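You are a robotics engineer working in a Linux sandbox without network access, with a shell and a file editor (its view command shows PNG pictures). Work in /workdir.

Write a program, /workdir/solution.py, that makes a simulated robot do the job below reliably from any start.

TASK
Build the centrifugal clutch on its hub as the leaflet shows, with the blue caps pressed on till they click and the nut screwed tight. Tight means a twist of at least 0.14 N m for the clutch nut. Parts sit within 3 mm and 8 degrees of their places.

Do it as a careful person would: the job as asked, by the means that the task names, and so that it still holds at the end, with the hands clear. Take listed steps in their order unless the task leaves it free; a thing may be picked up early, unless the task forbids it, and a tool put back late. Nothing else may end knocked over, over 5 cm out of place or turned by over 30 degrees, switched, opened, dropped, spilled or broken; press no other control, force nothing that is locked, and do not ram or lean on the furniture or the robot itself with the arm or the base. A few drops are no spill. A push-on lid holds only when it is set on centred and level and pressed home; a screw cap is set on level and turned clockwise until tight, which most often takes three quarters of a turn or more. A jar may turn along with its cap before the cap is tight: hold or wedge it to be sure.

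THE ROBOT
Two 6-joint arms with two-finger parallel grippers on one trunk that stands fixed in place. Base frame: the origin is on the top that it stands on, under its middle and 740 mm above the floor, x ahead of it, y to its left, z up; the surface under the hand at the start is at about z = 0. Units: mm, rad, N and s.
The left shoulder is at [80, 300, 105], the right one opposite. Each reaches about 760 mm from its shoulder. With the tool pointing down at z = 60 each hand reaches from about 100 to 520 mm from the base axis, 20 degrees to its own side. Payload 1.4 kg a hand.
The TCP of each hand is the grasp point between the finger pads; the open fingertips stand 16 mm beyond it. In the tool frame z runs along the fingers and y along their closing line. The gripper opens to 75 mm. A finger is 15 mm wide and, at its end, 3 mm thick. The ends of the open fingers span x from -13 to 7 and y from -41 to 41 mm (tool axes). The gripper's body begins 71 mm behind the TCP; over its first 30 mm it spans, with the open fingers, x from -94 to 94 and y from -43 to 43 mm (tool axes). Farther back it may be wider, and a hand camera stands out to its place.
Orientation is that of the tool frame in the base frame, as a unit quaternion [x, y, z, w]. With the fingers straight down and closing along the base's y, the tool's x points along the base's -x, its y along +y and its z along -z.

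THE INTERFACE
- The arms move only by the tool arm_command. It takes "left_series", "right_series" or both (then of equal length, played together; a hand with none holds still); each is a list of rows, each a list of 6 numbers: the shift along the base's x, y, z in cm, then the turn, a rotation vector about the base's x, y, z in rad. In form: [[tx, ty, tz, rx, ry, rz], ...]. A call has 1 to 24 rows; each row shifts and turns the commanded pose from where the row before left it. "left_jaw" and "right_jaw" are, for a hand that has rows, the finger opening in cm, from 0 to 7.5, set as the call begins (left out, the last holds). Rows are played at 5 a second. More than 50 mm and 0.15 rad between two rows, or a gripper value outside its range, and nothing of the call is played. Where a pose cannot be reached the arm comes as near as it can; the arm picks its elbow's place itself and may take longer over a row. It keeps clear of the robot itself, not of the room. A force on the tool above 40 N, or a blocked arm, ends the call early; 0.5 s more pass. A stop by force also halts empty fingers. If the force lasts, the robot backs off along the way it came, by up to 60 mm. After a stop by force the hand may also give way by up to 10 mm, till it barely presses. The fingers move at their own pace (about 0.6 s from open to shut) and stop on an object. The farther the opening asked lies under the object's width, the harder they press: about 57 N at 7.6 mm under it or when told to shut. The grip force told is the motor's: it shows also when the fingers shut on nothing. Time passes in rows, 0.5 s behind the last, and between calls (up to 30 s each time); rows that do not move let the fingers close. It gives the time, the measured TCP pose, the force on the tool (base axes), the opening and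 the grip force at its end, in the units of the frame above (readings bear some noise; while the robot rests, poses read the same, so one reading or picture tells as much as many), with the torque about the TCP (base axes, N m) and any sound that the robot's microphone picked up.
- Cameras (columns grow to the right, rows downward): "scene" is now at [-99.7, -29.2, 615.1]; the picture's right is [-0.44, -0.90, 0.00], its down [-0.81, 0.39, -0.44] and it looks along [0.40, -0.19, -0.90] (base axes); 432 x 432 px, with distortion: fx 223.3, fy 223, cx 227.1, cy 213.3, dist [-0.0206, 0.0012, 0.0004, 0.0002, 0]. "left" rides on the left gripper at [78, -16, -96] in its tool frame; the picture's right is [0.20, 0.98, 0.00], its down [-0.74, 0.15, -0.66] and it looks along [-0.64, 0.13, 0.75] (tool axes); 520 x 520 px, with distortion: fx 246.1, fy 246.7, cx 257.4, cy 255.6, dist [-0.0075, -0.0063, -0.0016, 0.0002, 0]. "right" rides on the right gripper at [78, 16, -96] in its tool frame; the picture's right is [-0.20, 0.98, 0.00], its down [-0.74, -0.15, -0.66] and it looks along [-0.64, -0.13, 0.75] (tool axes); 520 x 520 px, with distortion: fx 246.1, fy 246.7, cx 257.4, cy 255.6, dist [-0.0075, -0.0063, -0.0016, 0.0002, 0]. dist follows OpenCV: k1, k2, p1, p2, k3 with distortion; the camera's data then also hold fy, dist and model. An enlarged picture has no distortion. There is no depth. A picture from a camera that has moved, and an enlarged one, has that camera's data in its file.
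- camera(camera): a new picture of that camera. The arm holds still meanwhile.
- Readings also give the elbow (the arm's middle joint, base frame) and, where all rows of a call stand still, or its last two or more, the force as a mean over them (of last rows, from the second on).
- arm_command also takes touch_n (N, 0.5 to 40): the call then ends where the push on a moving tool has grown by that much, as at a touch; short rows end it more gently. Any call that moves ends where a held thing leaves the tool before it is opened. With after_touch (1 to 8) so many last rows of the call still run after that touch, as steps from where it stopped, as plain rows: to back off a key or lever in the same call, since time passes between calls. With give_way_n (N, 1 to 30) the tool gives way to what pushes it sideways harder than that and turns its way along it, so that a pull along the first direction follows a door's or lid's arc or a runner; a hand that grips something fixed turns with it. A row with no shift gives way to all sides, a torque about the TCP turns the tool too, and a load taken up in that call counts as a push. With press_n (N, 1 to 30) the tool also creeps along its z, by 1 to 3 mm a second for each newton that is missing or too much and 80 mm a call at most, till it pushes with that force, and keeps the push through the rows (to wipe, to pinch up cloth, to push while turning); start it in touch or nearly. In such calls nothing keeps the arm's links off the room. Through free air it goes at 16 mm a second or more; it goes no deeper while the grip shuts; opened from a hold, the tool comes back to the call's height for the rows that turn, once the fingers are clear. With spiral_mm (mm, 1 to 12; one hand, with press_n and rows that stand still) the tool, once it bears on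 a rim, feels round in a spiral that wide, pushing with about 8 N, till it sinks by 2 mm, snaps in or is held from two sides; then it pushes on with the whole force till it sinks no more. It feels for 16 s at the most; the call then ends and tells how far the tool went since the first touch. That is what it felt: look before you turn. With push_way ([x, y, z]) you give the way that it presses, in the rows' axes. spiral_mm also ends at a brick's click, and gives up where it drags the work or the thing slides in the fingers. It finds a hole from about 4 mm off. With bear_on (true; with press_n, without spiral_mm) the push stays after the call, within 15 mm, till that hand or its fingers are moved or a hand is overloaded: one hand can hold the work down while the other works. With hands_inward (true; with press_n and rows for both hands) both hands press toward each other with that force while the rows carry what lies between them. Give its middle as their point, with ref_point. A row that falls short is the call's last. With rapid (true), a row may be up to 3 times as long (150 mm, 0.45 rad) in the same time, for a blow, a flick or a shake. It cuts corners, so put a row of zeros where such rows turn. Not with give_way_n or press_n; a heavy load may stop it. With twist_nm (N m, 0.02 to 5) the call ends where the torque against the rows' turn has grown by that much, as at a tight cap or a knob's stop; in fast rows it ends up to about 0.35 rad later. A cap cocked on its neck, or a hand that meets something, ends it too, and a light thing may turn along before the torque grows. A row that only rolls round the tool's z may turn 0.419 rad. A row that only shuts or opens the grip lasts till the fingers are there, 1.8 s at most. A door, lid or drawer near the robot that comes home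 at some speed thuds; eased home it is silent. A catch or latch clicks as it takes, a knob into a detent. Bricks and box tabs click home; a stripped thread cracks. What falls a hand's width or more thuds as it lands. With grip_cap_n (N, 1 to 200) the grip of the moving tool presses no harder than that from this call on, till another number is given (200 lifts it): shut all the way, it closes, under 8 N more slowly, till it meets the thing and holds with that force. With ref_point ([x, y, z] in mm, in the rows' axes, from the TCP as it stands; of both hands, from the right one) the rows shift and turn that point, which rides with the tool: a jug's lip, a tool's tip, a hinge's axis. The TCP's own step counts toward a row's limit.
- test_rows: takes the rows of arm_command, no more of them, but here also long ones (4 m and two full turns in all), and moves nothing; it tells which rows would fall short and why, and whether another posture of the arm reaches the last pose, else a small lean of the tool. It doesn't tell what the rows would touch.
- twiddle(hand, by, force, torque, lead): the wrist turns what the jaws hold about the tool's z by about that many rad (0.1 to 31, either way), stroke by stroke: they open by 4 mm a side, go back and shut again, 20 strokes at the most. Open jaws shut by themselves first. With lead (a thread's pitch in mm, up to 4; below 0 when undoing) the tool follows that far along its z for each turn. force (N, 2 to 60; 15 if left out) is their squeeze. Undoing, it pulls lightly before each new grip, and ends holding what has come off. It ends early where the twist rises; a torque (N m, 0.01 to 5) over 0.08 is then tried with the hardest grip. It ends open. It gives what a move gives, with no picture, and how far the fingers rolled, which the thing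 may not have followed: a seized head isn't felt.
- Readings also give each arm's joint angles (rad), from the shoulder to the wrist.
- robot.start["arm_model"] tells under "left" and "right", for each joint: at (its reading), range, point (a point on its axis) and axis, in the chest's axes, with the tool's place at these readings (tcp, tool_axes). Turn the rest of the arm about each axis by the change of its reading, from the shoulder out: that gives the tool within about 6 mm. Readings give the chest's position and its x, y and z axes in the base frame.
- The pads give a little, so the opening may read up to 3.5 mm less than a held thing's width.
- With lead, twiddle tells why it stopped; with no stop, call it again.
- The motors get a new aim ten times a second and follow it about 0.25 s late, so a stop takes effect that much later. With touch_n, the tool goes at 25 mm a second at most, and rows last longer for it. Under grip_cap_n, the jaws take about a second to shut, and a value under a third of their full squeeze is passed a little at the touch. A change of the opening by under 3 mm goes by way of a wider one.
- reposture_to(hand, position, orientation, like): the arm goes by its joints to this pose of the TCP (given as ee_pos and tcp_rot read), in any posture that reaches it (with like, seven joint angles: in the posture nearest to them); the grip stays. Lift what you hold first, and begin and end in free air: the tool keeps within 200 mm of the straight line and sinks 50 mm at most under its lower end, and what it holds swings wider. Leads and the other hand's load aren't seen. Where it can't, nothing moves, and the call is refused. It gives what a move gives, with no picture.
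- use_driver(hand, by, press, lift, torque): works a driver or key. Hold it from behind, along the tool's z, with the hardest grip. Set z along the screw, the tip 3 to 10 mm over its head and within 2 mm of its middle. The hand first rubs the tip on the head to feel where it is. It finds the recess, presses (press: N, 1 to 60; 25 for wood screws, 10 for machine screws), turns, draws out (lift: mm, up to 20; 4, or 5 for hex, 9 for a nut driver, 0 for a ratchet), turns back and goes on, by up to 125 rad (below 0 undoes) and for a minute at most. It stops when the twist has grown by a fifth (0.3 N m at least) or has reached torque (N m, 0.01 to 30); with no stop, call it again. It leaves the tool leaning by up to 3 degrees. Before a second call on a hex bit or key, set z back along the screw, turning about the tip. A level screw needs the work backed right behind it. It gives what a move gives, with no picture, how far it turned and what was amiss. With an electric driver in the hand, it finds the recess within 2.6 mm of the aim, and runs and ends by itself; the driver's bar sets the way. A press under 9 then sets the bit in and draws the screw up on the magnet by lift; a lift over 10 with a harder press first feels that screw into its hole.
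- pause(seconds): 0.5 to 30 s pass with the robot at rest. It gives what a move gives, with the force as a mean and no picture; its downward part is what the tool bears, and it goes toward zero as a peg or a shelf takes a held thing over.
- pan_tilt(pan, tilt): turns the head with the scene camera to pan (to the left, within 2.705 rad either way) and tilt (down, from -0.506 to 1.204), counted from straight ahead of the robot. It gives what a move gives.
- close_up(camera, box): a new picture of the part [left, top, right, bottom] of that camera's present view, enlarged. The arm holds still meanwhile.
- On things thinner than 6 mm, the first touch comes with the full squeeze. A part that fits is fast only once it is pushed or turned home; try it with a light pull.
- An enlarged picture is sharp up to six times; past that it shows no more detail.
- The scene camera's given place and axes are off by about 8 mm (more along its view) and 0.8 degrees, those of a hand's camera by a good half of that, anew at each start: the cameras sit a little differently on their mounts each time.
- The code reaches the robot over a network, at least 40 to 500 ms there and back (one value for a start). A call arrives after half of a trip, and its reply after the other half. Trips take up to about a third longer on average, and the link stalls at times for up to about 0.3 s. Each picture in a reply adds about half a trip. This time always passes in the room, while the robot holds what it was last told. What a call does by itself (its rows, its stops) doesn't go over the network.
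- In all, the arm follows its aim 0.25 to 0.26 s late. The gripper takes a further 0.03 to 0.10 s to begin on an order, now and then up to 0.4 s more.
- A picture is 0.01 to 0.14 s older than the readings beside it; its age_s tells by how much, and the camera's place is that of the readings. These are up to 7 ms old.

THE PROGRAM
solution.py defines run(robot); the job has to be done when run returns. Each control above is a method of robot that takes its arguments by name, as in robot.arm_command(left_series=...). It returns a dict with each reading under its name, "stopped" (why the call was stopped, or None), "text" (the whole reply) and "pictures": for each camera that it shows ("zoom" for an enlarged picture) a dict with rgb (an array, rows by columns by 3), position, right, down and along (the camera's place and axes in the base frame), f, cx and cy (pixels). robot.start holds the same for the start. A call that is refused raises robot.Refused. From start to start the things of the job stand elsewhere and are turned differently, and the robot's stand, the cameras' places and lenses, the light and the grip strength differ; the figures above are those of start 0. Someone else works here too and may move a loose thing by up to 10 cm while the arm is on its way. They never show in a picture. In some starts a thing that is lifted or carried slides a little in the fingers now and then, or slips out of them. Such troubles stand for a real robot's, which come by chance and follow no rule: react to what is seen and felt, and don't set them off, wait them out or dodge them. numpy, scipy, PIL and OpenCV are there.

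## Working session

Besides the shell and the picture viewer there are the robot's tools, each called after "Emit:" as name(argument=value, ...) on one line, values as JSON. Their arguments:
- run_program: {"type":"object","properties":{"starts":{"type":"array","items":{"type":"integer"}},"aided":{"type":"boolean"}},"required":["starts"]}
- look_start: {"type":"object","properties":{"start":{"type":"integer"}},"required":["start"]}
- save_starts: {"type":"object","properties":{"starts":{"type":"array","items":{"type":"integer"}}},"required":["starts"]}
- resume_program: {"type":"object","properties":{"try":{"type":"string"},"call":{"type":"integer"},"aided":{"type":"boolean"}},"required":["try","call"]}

Start 0 reads:
clock: 0.0
left_ee_pos: [398.3, 297.0, 114.1]
left_tcp_rot: [0.0, 1.0, -0.003, -0.009]
left_ft_force: [-0.8, -0.2, -0.1]
left_torque: [0.01, -0.02, 0.01]
left_opening: 75.1
left_grip_force: 0.1
left_joint angles: [0.007, 0.449, 0.0, 1.319, 1.391, 1.566, 0.005]
left_elbow: [195.1, 298.9, 343.1]
right_ee_pos: [397.3, -296.6, 121.2]
right_tcp_rot: [0.0, 1.0, 0.002, -0.016]
right_ft_force: [0.8, -0.2, 0.5]
right_torque: [0.02, 0.01, -0.03]
right_opening: 75.1
right_grip_force: 0.1
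right_joint angles: [0.007, 0.461, 0.0, 1.278, 1.435, 1.567, 0.007]
right_elbow: [197.2, -299.0, 342.0]
chest position: [-0.1, -0.0, 104.9]
chest axes: [[1.0, 0.0, 0.0], [0.0, 1.0, 0.0], [0.0, 0.0, 1.0]]
head pan, tilt: [-0.452, 1.11]
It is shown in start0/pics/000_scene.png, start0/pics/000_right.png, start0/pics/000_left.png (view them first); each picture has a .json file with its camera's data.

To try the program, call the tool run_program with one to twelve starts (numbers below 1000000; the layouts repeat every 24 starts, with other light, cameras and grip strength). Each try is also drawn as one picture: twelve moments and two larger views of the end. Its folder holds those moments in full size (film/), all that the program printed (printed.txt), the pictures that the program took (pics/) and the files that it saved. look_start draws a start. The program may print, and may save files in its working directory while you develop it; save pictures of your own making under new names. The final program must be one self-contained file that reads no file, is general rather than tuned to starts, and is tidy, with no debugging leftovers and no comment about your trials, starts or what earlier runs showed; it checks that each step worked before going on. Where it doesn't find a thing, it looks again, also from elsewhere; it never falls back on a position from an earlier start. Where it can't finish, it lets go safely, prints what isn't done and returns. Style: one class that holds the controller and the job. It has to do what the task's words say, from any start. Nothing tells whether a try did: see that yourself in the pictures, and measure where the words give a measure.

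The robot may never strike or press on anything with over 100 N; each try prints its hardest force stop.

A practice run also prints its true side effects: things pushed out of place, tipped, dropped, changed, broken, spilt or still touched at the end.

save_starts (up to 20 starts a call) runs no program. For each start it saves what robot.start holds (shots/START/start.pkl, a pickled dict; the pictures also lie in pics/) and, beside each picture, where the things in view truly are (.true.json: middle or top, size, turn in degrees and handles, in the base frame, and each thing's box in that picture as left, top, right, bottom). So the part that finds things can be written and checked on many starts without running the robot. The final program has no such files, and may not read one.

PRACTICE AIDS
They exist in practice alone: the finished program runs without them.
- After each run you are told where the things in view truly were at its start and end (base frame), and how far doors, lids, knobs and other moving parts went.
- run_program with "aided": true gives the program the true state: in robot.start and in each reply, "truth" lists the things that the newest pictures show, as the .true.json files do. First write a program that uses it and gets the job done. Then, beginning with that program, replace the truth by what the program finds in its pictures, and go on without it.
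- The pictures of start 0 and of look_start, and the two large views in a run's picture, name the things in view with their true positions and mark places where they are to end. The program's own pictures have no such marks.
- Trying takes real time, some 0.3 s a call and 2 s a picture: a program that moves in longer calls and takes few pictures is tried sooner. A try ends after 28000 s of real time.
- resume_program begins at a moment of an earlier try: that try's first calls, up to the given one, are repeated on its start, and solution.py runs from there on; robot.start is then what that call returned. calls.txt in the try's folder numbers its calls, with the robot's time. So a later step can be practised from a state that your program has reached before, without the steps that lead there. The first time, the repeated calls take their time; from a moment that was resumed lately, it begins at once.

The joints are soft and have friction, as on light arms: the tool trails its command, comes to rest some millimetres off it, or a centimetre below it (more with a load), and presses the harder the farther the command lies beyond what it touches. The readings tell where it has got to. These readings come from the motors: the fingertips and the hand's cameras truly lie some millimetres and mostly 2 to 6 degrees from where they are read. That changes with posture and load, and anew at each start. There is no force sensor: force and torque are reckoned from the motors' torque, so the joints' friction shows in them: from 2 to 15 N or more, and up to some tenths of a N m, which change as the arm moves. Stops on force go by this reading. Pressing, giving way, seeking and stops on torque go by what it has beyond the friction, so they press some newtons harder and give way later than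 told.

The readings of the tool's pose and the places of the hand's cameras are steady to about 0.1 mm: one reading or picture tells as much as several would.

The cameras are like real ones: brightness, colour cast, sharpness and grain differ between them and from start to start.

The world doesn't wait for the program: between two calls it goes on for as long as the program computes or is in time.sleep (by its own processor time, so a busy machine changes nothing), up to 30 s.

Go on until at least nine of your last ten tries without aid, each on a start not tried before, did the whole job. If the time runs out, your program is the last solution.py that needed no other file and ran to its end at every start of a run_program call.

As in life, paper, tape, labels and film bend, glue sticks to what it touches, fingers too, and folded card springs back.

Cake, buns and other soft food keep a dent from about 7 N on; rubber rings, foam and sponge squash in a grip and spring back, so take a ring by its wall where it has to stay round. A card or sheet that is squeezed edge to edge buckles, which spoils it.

```bash
cd /workdir; ls -laR . | head -50; cat start0/pics/*.json; nproc; free -g; python3 -c "import cv2, scipy, numpy; print(cv2.__version__, scipy.__version__, numpy.__version__)"; pip list 2>/dev/null
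```

```text
.:
total 16
drwxr-xr-x  4 agent agent 4096 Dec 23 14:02 .
drwxr-xr-x 22 root  root  4096 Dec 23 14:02 ..
drwxr-xr-x  2 agent agent 4096 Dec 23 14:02 pics
drwxr-xr-x  3 agent agent 4096 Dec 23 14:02 start0

./pics:
total 8
drwxr-xr-x 2 agent agent 4096 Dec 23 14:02 .
drwxr-xr-x 4 agent agent 4096 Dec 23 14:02 ..

./start0:
total 12
drwxr-xr-x 3 agent agent 4096 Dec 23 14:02 .
drwxr-xr-x 4 agent agent 4096 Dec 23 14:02 ..
drwxr-xr-x 2 agent agent 4096 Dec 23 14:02 pics

./start0/pics:
total 1020
drwxr-xr-x 2 agent agent   4096 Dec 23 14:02 .
drwxr-xr-x 3 agent agent   4096 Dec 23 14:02 ..
-rw-r--r-- 1 agent agent    276 Jan  1  1970 000_left.json
-rw-r--r-- 1 agent agent 314591 Jan  1  1970 000_left.png
-rw-r--r-- 1 agent agent    277 Jan  1  1970 000_right.json
-rw-r--r-- 1 agent agent 392146 Jan  1  1970 000_right.png
-rw-r--r-- 1 agent agent    273 Jan  1  1970 000_scene.json
-rw-r--r-- 1 agent agent 312533 Jan  1  1970 000_scene.png
{"position": [323.2, 281.8, 212.8], "right": [-0.2029, 0.9792, -0.0007], "down": [0.7491, 0.1557, 0.6439], "along": [0.6306, 0.1303, -0.7651], "f": 246.1, "cx": 257.4, "cy": 255.6, "fy": 246.7, "dist": [-0.0075, -0.0063, -0.0016, 0.0002, 0], "model": "radial", "age_s": 0.092}{"position": [322.1, -280.7, 220.2], "right": [0.2023, 0.9793, -0.0021], "down": [0.7584, -0.1553, 0.633], "along": [0.6197, -0.1297, -0.7741], "f": 246.1, "cx": 257.4, "cy": 255.6, "fy": 246.7, "dist": [-0.0075, -0.0063, -0.0016, 0.0002, 0], "model": "radial", "age_s": 0.081}{"position": [-99.7, -29.2, 615.1], "right": [-0.4361, -0.8999, 0.0], "down": [-0.8062, 0.3907, -0.4443], "along": [0.3998, -0.1938, -0.8959], "f": 223.3, "cx": 227.1, "cy": 213.3, "fy": 223.0, "dist": [-0.0206, 0.0012, 0.0004, 0.0002, 0], "model": "radial", "age_s": 0.11}2
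               total        used        free      shared  buff/cache   available
Mem:               3           0           3           0           0           3
Swap:              0           0           0
4.12.0 1.16.1 2.3.5
```

View /workdir/start0/pics/000_scene.png

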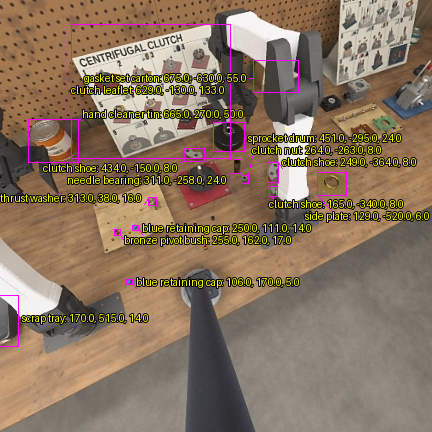

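View /workdir/start0/pics/000_right.png

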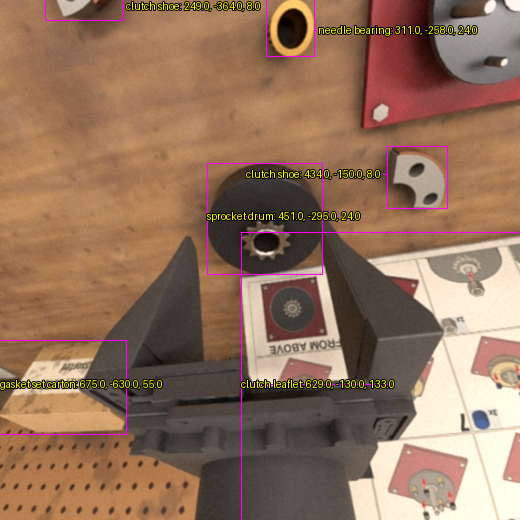

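View /workdir/start0/pics/000_left.png

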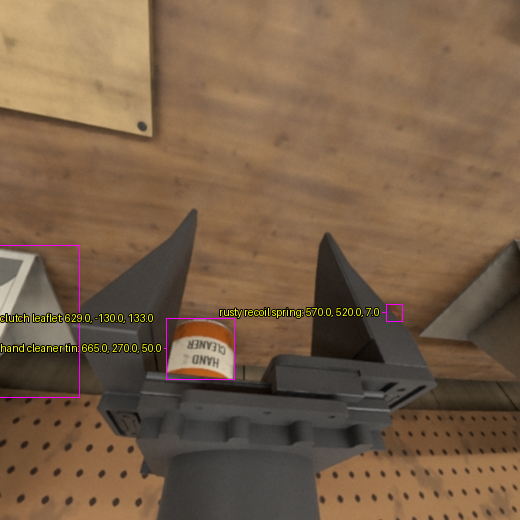

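Emit:
save_starts(starts=[0,1,2,3,4,5,6,7,8,9,10,11,12,13,14,15,16,17,18,19])

```text
shots/0: start.pkl, pics/000_scene.true.json, pics/000_right.true.json, pics/000_left.true.json
shots/1: start.pkl, pics/000_scene.true.json, pics/000_right.true.json, pics/000_left.true.json
shots/2: start.pkl, pics/000_scene.true.json, pics/000_right.true.json, pics/000_left.true.json
shots/3: start.pkl, pics/000_scene.true.json, pics/000_right.true.json, pics/000_left.true.json
shots/4: start.pkl, pics/000_scene.true.json, pics/000_right.true.json, pics/000_left.true.json
shots/5: start.pkl, pics/000_scene.true.json, pics/000_right.true.json, pics/000_left.true.json
shots/6: start.pkl, pics/000_scene.true.json, pics/000_right.true.json, pics/000_left.true.json
shots/7: start.pkl, pics/000_scene.true.json, pics/000_right.true.json, pics/000_left.true.json
shots/8: start.pkl, pics/000_scene.true.json, pics/000_right.true.json, pics/000_left.true.json
shots/9: start.pkl, pics/000_scene.true.json, pics/000_right.true.json, pics/000_left.true.json
shots/10: start.pkl, pics/000_scene.true.json, pics/000_right.true.json, pics/000_left.true.json
shots/11: start.pkl, pics/000_scene.true.json, pics/000_right.true.json, pics/000_left.true.json
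shots/12: start.pkl, pics/000_scene.true.json, pics/000_right.true.json, pics/000_left.true.json
shots/13: start.pkl, pics/000_scene.true.json, pics/000_right.true.json, pics/000_left.true.json
shots/14: start.pkl, pics/000_scene.true.json, pics/000_right.true.json, pics/000_left.true.json
shots/15: start.pkl, pics/000_scene.true.json, pics/000_right.true.json, pics/000_left.true.json
shots/16: start.pkl, pics/000_scene.true.json, pics/000_right.true.json, pics/000_left.true.json
shots/17: start.pkl, pics/000_scene.true.json, pics/000_right.true.json, pics/000_left.true.json
shots/18: start.pkl, pics/000_scene.true.json, pics/000_right.true.json, pics/000_left.true.json
shots/19: start.pkl, pics/000_scene.true.json, pics/000_right.true.json, pics/000_left.true.json
```

Emit:
save_starts(starts=[20,21,22,23])

```text
shots/20: start.pkl, pics/000_scene.true.json, pics/000_right.true.json, pics/000_left.true.json
shots/21: start.pkl, pics/000_scene.true.json, pics/000_right.true.json, pics/000_left.true.json
shots/22: start.pkl, pics/000_scene.true.json, pics/000_right.true.json, pics/000_left.true.json
shots/23: start.pkl, pics/000_scene.true.json, pics/000_right.true.json, pics/000_left.true.json
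```

```bash
cd /workdir; ls shots/0/pics; cat shots/0/pics/000_scene.true.json; echo; python3 -c "
import pickle
d=pickle.load(open('shots/0/start.pkl','rb'))
for k,v in d.items():
    if k=='pictures':
        for c,p in v.items(): print(c,{a:(b if a!='rgb' else b.shape) for a,b in p.items()})
    else: print(k,':',v)
"; which gcc g++ cc; python3 -c "import torch" ; python3 -c "import sklearn"; python3 -c "import matplotlib"; python3 --version
```

```text
000_left.json
000_left.png
000_left.true.json
000_right.json
000_right.png
000_right.true.json
000_scene.json
000_scene.png
000_scene.true.json
{"time_s": 0.0, "things": [{"name": "clutch shoe", "centre": [165.0, -340.0, 8.0], "size": [61.0, 51.0, 16.0], "yaw": -107.0, "tilt": 0, "foot_top_z": [0.0, 16.0], "box": [269, 186, 277, 196]}, {"name": "clutch shoe", "centre": [434.0, -150.0, 8.0], "size": [61.0, 51.0, 16.0], "yaw": 77.0, "tilt": 0, "foot_top_z": [0.0, 16.0], "box": [184, 148, 204, 161]}, {"name": "bronze pivot bush", "centre": [255.0, 162.0, 17.0], "size": [12.0, 12.0, 16.0], "yaw": -33.0, "tilt": 0, "foot_top_z": [9.0, 25.0], "box": [114, 229, 120, 235]}, {"name": "clutch shoe", "centre": [249.0, -364.0, 8.0], "size": [61.0, 51.0, 16.0], "yaw": -4.0, "tilt": 0, "foot_top_z": [0.0, 16.0], "box": [267, 162, 278, 182]}, {"name": "side plate", "centre": [129.0, -520.0, 6.0], "size": [94.0, 94.0, 11.0], "yaw": 174.0, "tilt": 0, "foot_top_z": [0.0, 11.0], "box": [317, 172, 346, 195]}, {"name": "needle bearing", "centre": [311.0, -258.0, 24.0], "size": [23.0, 22.0, 48.0], "yaw": 56.0, "tilt": 0, "foot_top_z": [0.0, 48.0], "box": [233, 159, 241, 173]}, {"name": "sprocket drum", "centre": [451.0, -295.0, 24.0], "size": [111.0, 111.0, 48.0], "yaw": 9.0, "tilt": 0, "foot_top_z": [0.0, 48.0], "box": [213, 122, 244, 151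]}, {"name": "thrust washer", "centre": [313.0, 38.0, 16.0], "size": [28.0, 28.0, 3.0], "yaw": -103.0, "tilt": 27, "foot_top_z": [6.0, 27.0], "box": [148, 197, 156, 205]}, {"name": "blue retaining cap", "centre": [250.0, 111.0, 14.0], "size": [13.0, 13.0, 10.0], "yaw": -120.0, "tilt": 0, "foot_top_z": [9.0, 19.0], "box": [132, 225, 138, 230]}, {"name": "blue retaining cap", "centre": [106.0, 170.0, 5.0], "size": [13.0, 13.0, 10.0], "yaw": 134.0, "tilt": 0, "foot_top_z": [0.0, 10.0], "box": [126, 279, 132, 284]}, {"name": "clutch nut", "centre": [264.0, -263.0, 8.0], "size": [19.0, 22.0, 15.0], "yaw": 19.0, "tilt": 0, "foot_top_z": [0.0, 15.0], "box": [241, 175, 248, 183]}, {"name": "hand cleaner tin", "centre": [665.0, 270.0, 50.0], "size": [96.0, 96.0, 100.0], "yaw": -100.0, "tilt": 0, "foot_top_z": [0.0, 100.0], "box": [28, 119, 78, 162]}, {"name": "clutch leaflet", "centre": [629.0, -130.0, 133.0], "size": [420.0, 193.0, 265.0], "yaw": -90.0, "tilt": 0, "foot_top_z": [0.0, 265.0], "box": [71, 24, 230, 158]}, {"name": "rusty recoil spring", "centre": [570.0, 520.0, 7.0], "size": [52.0, 52.0, 13.0], "yaw": -90.0, "tilt": 0, "foot_top_z": [0.0, 13.0]}, {"name": "scrap tray", "centre": [170.0, 515.0, 14.0], "size": [120.0, 150.0, 28.0], "yaw": -90.0, "tilt": 0, "foot_top_z": [0.0, 28.0], "box": [-4, 295, 18, 346]}, {"name": "gasket set carton", "centre": [675.0, -630.0, 55.0], "size": [170.0, 80.0, 110.0], "yaw": -94.0, "tilt": 0, "foot_top_z": [0.0, 110.0], "box": [253, 60, 298, 92]}]}
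stopped : None
text : clock: 0.0
left_ee_pos: [398.3, 297.0, 114.1]
left_tcp_rot: [0.0, 1.0, -0.003, -0.009]
left_ft_force: [-0.8, -0.2, -0.1]
left_torque: [0.01, -0.02, 0.01]
left_opening: 75.1
left_grip_force: 0.1
left_joint angles: [0.007, 0.449, 0.0, 1.319, 1.391, 1.566, 0.005]
left_elbow: [195.1, 298.9, 343.1]
right_ee_pos: [397.3, -296.6, 121.2]
right_tcp_rot: [0.0, 1.0, 0.002, -0.016]
right_ft_force: [0.8, -0.2, 0.5]
right_torque: [0.02, 0.01, -0.03]
right_opening: 75.1
right_grip_force: 0.1
right_joint angles: [0.007, 0.461, 0.0, 1.278, 1.435, 1.567, 0.007]
right_elbow: [197.2, -299.0, 342.0]
chest position: [-0.1, -0.0, 104.9]
chest axes: [[1.0, 0.0, 0.0], [0.0, 1.0, 0.0], [0.0, 0.0, 1.0]]
head pan, tilt: [-0.452, 1.11]
clock : 0.0
left_ee_pos : [398.3, 297.0, 114.1]
left_tcp_rot : [0.0, 1.0, -0.003, -0.009]
left_ft_force : [-0.8, -0.2, -0.1]
left_torque : [0.01, -0.02, 0.01]
left_opening : 75.1
left_grip_force : 0.1
left_joint angles : [0.007, 0.449, 0.0, 1.319, 1.391, 1.566, 0.005]
left_elbow : [195.1, 298.9, 343.1]
right_ee_pos : [397.3, -296.6, 121.2]
right_tcp_rot : [0.0, 1.0, 0.002, -0.016]
right_ft_force : [0.8, -0.2, 0.5]
right_torque : [0.02, 0.01, -0.03]
right_opening : 75.1
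right_grip_force : 0.1
right_joint angles : [0.007, 0.461, 0.0, 1.278, 1.435, 1.567, 0.007]
right_elbow : [197.2, -299.0, 342.0]
chest position : [-0.1, -0.0, 104.9]
chest axes : [[1.0, 0.0, 0.0], [0.0, 1.0, 0.0], [0.0, 0.0, 1.0]]
head pan, tilt : [-0.452, 1.11]
scene {'position': array([-99.7, -29.2, 615.1]), 'right': array([-0.4361, -0.8999,  0.    ]), 'down': array([-0.8062,  0.3907, -0.4443]), 'along': array([ 0.3998, -0.1938, -0.8959]), 'f': 223.3, 'cx': 227.1, 'cy': 213.3, 'fy': 223.0, 'dist': array([-0.0206,  0.0012,  0.0004,  0.0002,  0.    ]), 'model': 'radial', 'age_s': 0.11, 'rgb': (432, 432, 3)}
right {'position': array([ 322.1, -280.7,  220.2]), 'right': array([ 0.2023,  0.9793, -0.0021]), 'down': array([ 0.7584, -0.1553,  0.633 ]), 'along': array([ 0.6197, -0.1297, -0.7741]), 'f': 246.1, 'cx': 257.4, 'cy': 255.6, 'fy': 246.7, 'dist': array([-0.0075, -0.0063, -0.0016,  0.0002,  0.    ]), 'model': 'radial', 'age_s': 0.081, 'rgb': (520, 520, 3)}
left {'position': array([323.2, 281.8, 212.8]), 'right': array([-2.029e-01,  9.792e-01, -7.000e-04]), 'down': array([0.7491, 0.1557, 0.6439]), 'along': array([ 0.6306,  0.1303, -0.7651]), 'f': 246.1, 'cx': 257.4, 'cy': 255.6, 'fy': 246.7, 'dist': array([-0.0075, -0.0063, -0.0016,  0.0002,  0.    ]), 'model': 'radial', 'age_s': 0.092, 'rgb': (520, 520, 3)}
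arm_model : {'left': {'at': [0.00611, 0.4489, 0.0, 1.31895, 1.39138, 1.56608, 0.00611], 'range': [[-2.58309, 3.01942], [-1.53589, 2.05949], [0.0, 0.0], [0.03491, 3.05433], [-1.53589, 1.53589], [0.03491, 3.10669], [-2.05949, 2.05949]], 'point': [[60.0, 300.0, -40.9], [80.0, 299.9, 0.0], [80.0, 299.9, 0.0], [194.6, 299.1, 237.9], [446.6, 297.6, 248.8], [484.7, 297.4, 174.1], [444.6, 297.5, 139.5]], 'axis': [[0.0, 0.0, -1.0], [0.0062, 1.0, 0.0], [0.0, 0.0, 0.0], [0.0062, 1.0, 0.0], [0.0062, 1.0, 0.0], [0.9998, -0.0062, -0.0176], [0.0176, 0.0046, 0.9998]], 'slides': [False, False, False, False, False, False, False], 'tcp': [398.3, 296.9, 9.3], 'tool_axes': [[-0.9998, 0.0001, 0.0176], [0.0, 1.0, -0.0046], [-0.0176, -0.0046, -0.9998]]}, 'right': {'at': [0.00681, 0.46077, 0.0, 1.27741, 1.43536, 1.56713, 0.00611], 'range': [[-2.58309, 3.01942], [-1.53589, 2.05949], [0.0, 0.0], [0.03491, 3.05433], [-1.53589, 1.53589], [0.03491, 3.10669], [-2.05949, 2.05949]], 'point': [[60.0, -300.0, -40.9], [80.0, -299.8, 0.0], [80.0, -299.8, 0.0], [197.4, -299.1, 236.5], [448.9, -297.4, 254.9], [486.1, -297.1, 179.7], [445.5, -297.3, 145.6]], 'axis': [[0.0, 0.0, 1.0], [-0.0067, 1.0, 0.0], [0.0, 0.0, 0.0], [-0.0067, 1.0, 0.0], [-0.0067, 1.0, 0.0], [-0.9995, -0.0067, 0.0318], [-0.0319, 0.0035, -0.9995]], 'slides': [False, False, False, False, False, False, False], 'tcp': [397.3, -296.8, 16.1], 'tool_axes': [[-0.9995, -0.0006, 0.0319], [-0.0005, 1.0, 0.0036], [-0.0319, 0.0035, -0.9995]]}}
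Python 3.13.15which: no gcc in (/usr/local/sbin:/usr/local/bin:/usr/sbin:/usr/bin:/sbin:/bin)
which: no g++ in (/usr/local/sbin:/usr/local/bin:/usr/sbin:/usr/bin:/sbin:/bin)
which: no cc in (/usr/local/sbin:/usr/local/bin:/usr/sbin:/usr/bin:/sbin:/bin)
Traceback (most recent call last):
  File "<string>", line 1, in <module>
    import torch
ModuleNotFoundError: No module named 'torch'
Traceback (most recent call last):
  File "<string>", line 1, in <module>
    import sklearn
ModuleNotFoundError: No module named 'sklearn'
Traceback (most recent call last):
  File "<string>", line 1, in <module>
    import matplotlib
ModuleNotFoundError: No module named 'matplotlib'
```

```bash
cd /workdir; mkdir -p tools view; cat > tools/mont.py <<'E'
import cv2, numpy as np, sys
def mont(ims, cols, size=None, out='view/m.png', labels=None):
    ims=[cv2.imread(i) if isinstance(i,str) else i.copy() for i in ims]
    if size: ims=[cv2.resize(i,(size,int(size*i.shape[0]/i.shape[1])),interpolation=cv2.INTER_AREA if i.shape[1]>size else cv2.INTER_CUBIC) for i in ims]
    h=max(i.shape[0] for i in ims); w=max(i.shape[1] for i in ims)
    rows=(len(ims)+cols-1)//cols
    M=np.zeros((rows*h,cols*w,3),np.uint8)
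    for k,i in enumerate(ims):
        if labels: cv2.putText(i,str(labels[k]),(3,14),0,0.45,(0,255,255),1)
        M[k//cols*h:k//cols*h+i.shape[0],k%cols*w:k%cols*w+i.shape[1]]=i
    cv2.imwrite(out,M)
if __name__=='__main__':
    f=sys.argv[3:]
    mont(f,int(sys.argv[1]),int(sys.argv[2]),labels=[x.split('/')[-1][:-4] for x in f])
E
cat > solution.py <<'E'
import numpy as np
def run(robot):
    r=robot.close_up(camera='scene', box=[65,15,235,185])
    print({k:(v if k!='rgb' else v.shape) for k,v in r['pictures']['zoom'].items()}, r['text'])
    r=robot.close_up(camera='scene', box=[70,45,142,117])
    r=robot.close_up(camera='scene', box=[140,30,212,102])
    r=robot.close_up(camera='scene', box=[90,90,162,162])
    r=robot.close_up(camera='scene', box=[155,70,227,142])
    r=robot.close_up(camera='scene', box=[180,140,252,212])
    r=robot.close_up(camera='scene', box=[90,175,180,265])
    r=robot.close_up(camera='right', box=[360,0,520,160])
    r=robot.pan_tilt(pan=0, tilt=1.0)
    print(r['text'], r['pictures'].keys())
E
python3 - <<'E'
import sys; sys.path.insert(0,'tools')
from mont import *
mont([f'shots/{i}/pics/000_scene.png' for i in range(12)],4,labels=range(12))
E
```

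```text
(no output)
```

Emit:
run_program(starts=[0])

```text
start 0: the program ran to its end; ended at 7 s after 9 calls; force stops 0; side effects: none; picture: runs/003_start0/film.png
truly, at the start (base frame, mm): clutch shoe middle [165.0, -340.0, 8.0], turned -107.0 degrees; clutch shoe middle [434.0, -150.0, 8.0], turned 77.0 degrees; bronze pivot bush middle [255.0, 162.0, 17.0], turned -33.0 degrees; clutch shoe middle [249.0, -364.0, 8.0], turned -4.0 degrees; side plate middle [129.0, -520.0, 6.0], turned 174.0 degrees; needle bearing middle [311.0, -258.0, 24.0], turned 56.0 degrees; sprocket drum middle [451.0, -295.0, 24.0], turned 9.0 degrees; thrust washer middle [313.0, 38.0, 16.0], turned -103.0 degrees; blue retaining cap middle [250.0, 111.0, 14.0], turned -120.0 degrees; blue retaining cap middle [106.0, 170.0, 5.0], turned 134.0 degrees; clutch nut middle [264.0, -263.0, 8.0], turned 19.0 degrees; hand cleaner tin middle [665.0, 270.0, 50.0], turned -100.0 degrees; clutch leaflet middle [629.0, -130.0, 133.0], turned -90.0 degrees; rusty recoil spring middle [570.0, 520.0, 7.0], turned -90.0 degrees; scrap tray middle [170.0, 515.0, 14.0], turned -90.0 degrees; gasket set carton middle [675.0, -630.0, 55.0], turned -94.0 degrees
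truly, at the end (base frame, mm): clutch shoe middle [165.0, -340.0, 8.0], turned -107.0 degrees; clutch shoe middle [434.0, -150.0, 8.0], turned 77.0 degrees; clutch shoe middle [249.0, -364.0, 8.0], turned -4.0 degrees; side plate middle [129.0, -520.0, 6.0], turned 174.0 degrees; needle bearing middle [311.0, -258.0, 24.0], turned 56.0 degrees; sprocket drum middle [451.0, -295.0, 24.0], turned 9.0 degrees; thrust washer middle [313.0, 38.0, 16.0], turned -103.0 degrees; blue retaining cap middle [106.0, 170.0, 5.0], turned 134.0 degrees; clutch nut middle [264.0, -263.0, 8.0], turned 19.0 degrees; hand cleaner tin middle [665.0, 270.0, 50.0], turned -100.0 degrees; clutch leaflet middle [629.0, -130.0, 133.0], turned -90.0 degrees; rusty recoil spring middle [570.0, 520.0, 7.0], turned -90.0 degrees; scrap tray middle [170.0, 515.0, 14.0], turned -90.0 degrees; gasket set carton middle [675.0, -630.0, 55.0], turned -94.0 degrees
{'position': array([-99.7, -29.2, 615.1]), 'right': array([-0.4361, -0.8999,  0.    ]), 'down': array([-0.8062,  0.3907, -0.4443]), 'along': array([ 0.3998, -0.1938, -0.8959]), 'f': 548.3, 'cx': 410.8, 'cy': 501.5, 'age_s': 0.093, 'rgb': (432, 432, 3)} 2.46 times; it has an f, cx and cy of its own
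clock: 6.4
left_ee_pos: [398.4, 296.8, 114.1]
left_tcp_rot: [0.0, 1.0, -0.003, -0.009]
left_ft_force: [-0.1, -0.8, 0.6]
left_torque: [-0.02, -0.02, -0.02]
left_opening: 75.1
left_grip_force: 0.1
left_joint angles: [0.007, 0.449, 0.0, 1.319, 1.391, 1.566, 0.005]
left_elbow: [195.1, 298.9, 343.1]
right_ee_pos: [397.3, -296.4, 121.2]
right_tcp_rot: [-0.001, 1.0, 0.002, -0.016]
right_ft_force: [-0.6, 0.0, 0.4]
right_torque: [-0.03, 0.01, -0.01]
right_opening: 75.1
right_grip_force: 0.2
right_joint angles: [0.007, 0.461, 0.0, 1.278, 1.435, 1.567, 0.007]
right_elbow: [197.2, -298.8, 341.0]
chest position: [-0.1, -0.0, 104.9]
chest axes: [[1.0, 0.0, 0.0], [0.0, 1.0, 0.0], [0.0, 0.0, 1.0]]
head pan, tilt: [-0.002, 1.0] dict_keys([])
```

View /workdir/view/m.png

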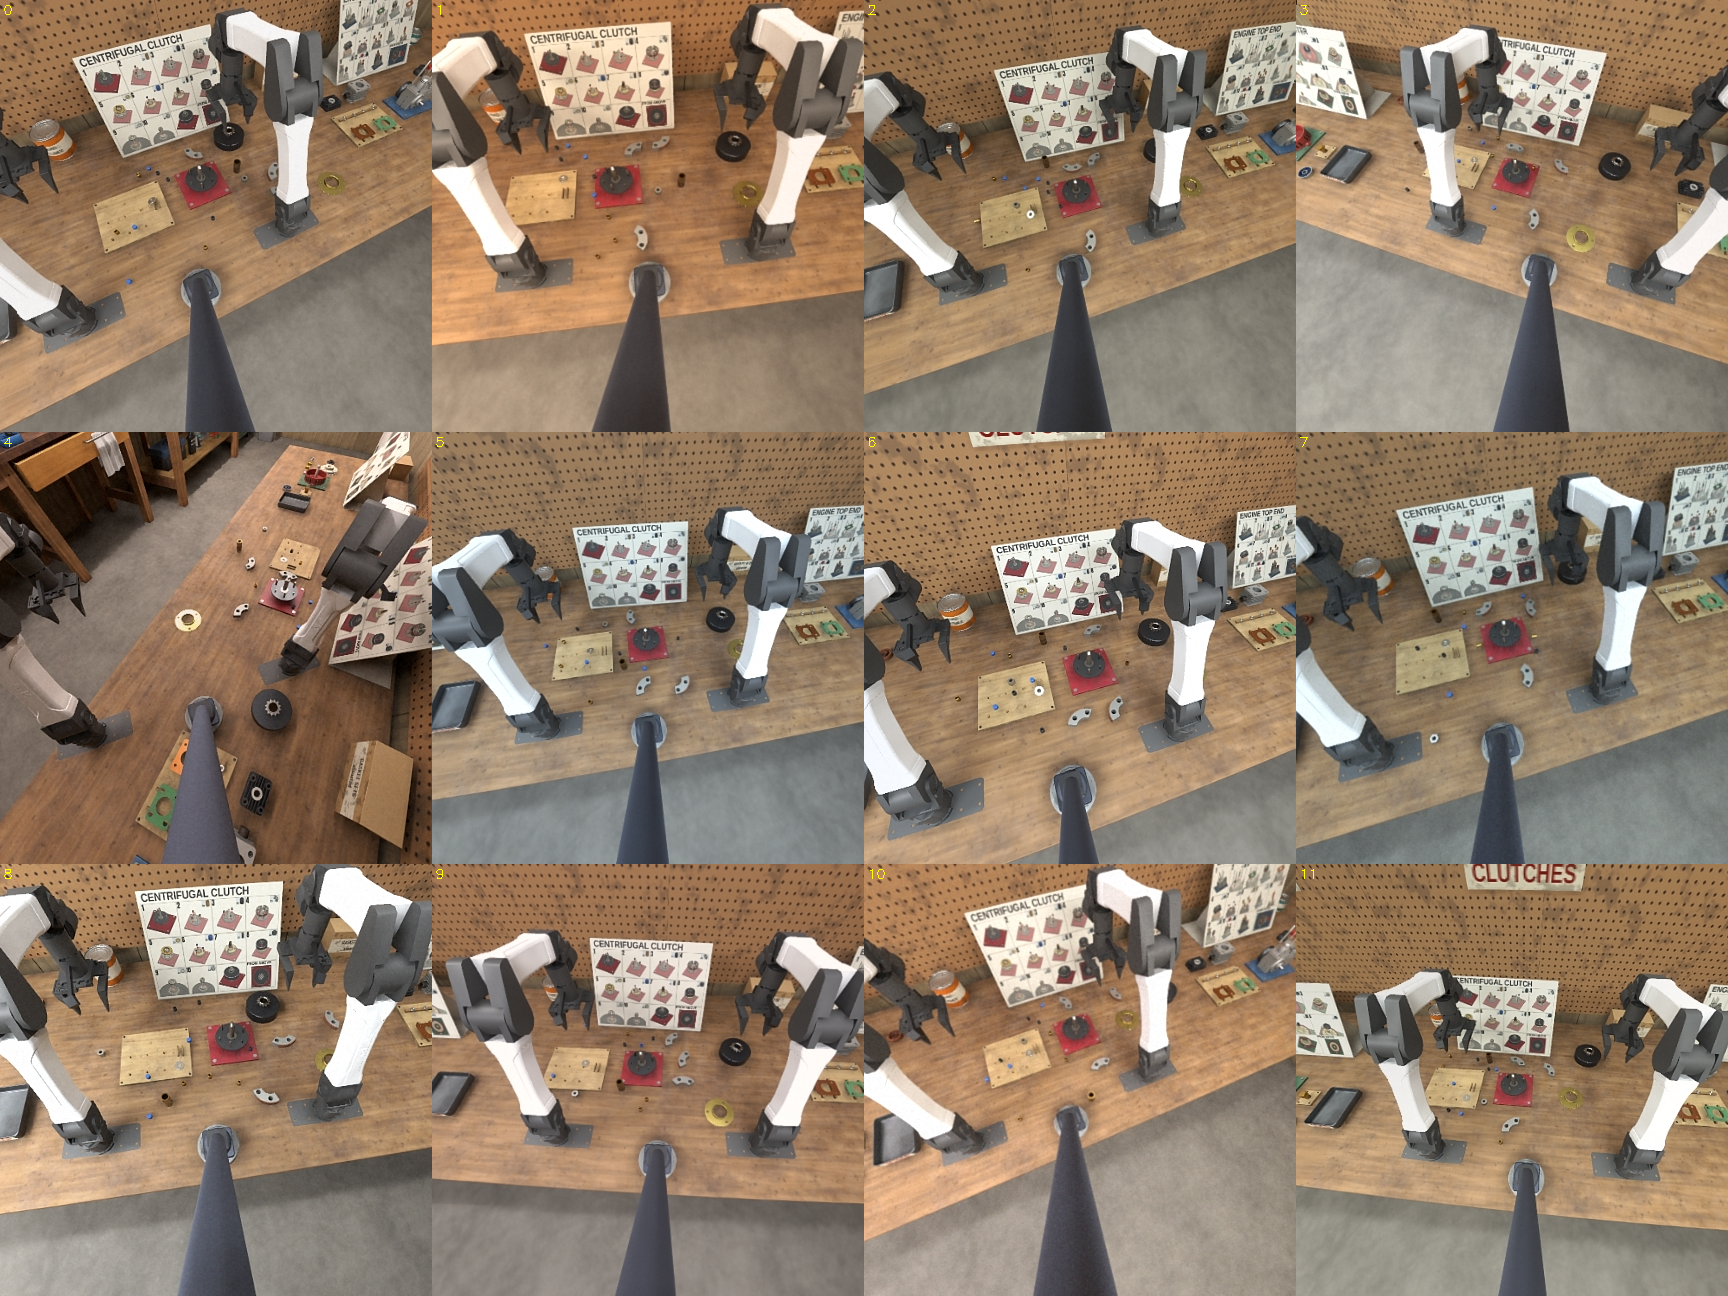

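```bash
cd /workdir; ls runs/003_start0 runs/003_start0/pics; python3 - <<'E'
import sys,glob; sys.path.insert(0,'tools')
from mont import *
mont([f'shots/{i}/pics/000_scene.png' for i in range(12,24)],4,labels=range(12,24))
f=sorted(glob.glob('runs/003_start0/pics/*zoom*.png'))
mont(f[1:5],2,700,out='view/a.png')
E
```

```text
runs/003_start0:
calls.txt
film
film.png
pics
printed.txt
solution.py

runs/003_start0/pics:
000_left.json
000_left.png
000_right.json
000_right.png
000_scene.json
000_scene.png
001_zoom.json
001_zoom.png
002_zoom.json
002_zoom.png
003_zoom.json
003_zoom.png
004_zoom.json
004_zoom.png
005_zoom.json
005_zoom.png
006_zoom.json
006_zoom.png
007_zoom.json
007_zoom.png
008_zoom.json
008_zoom.png
```

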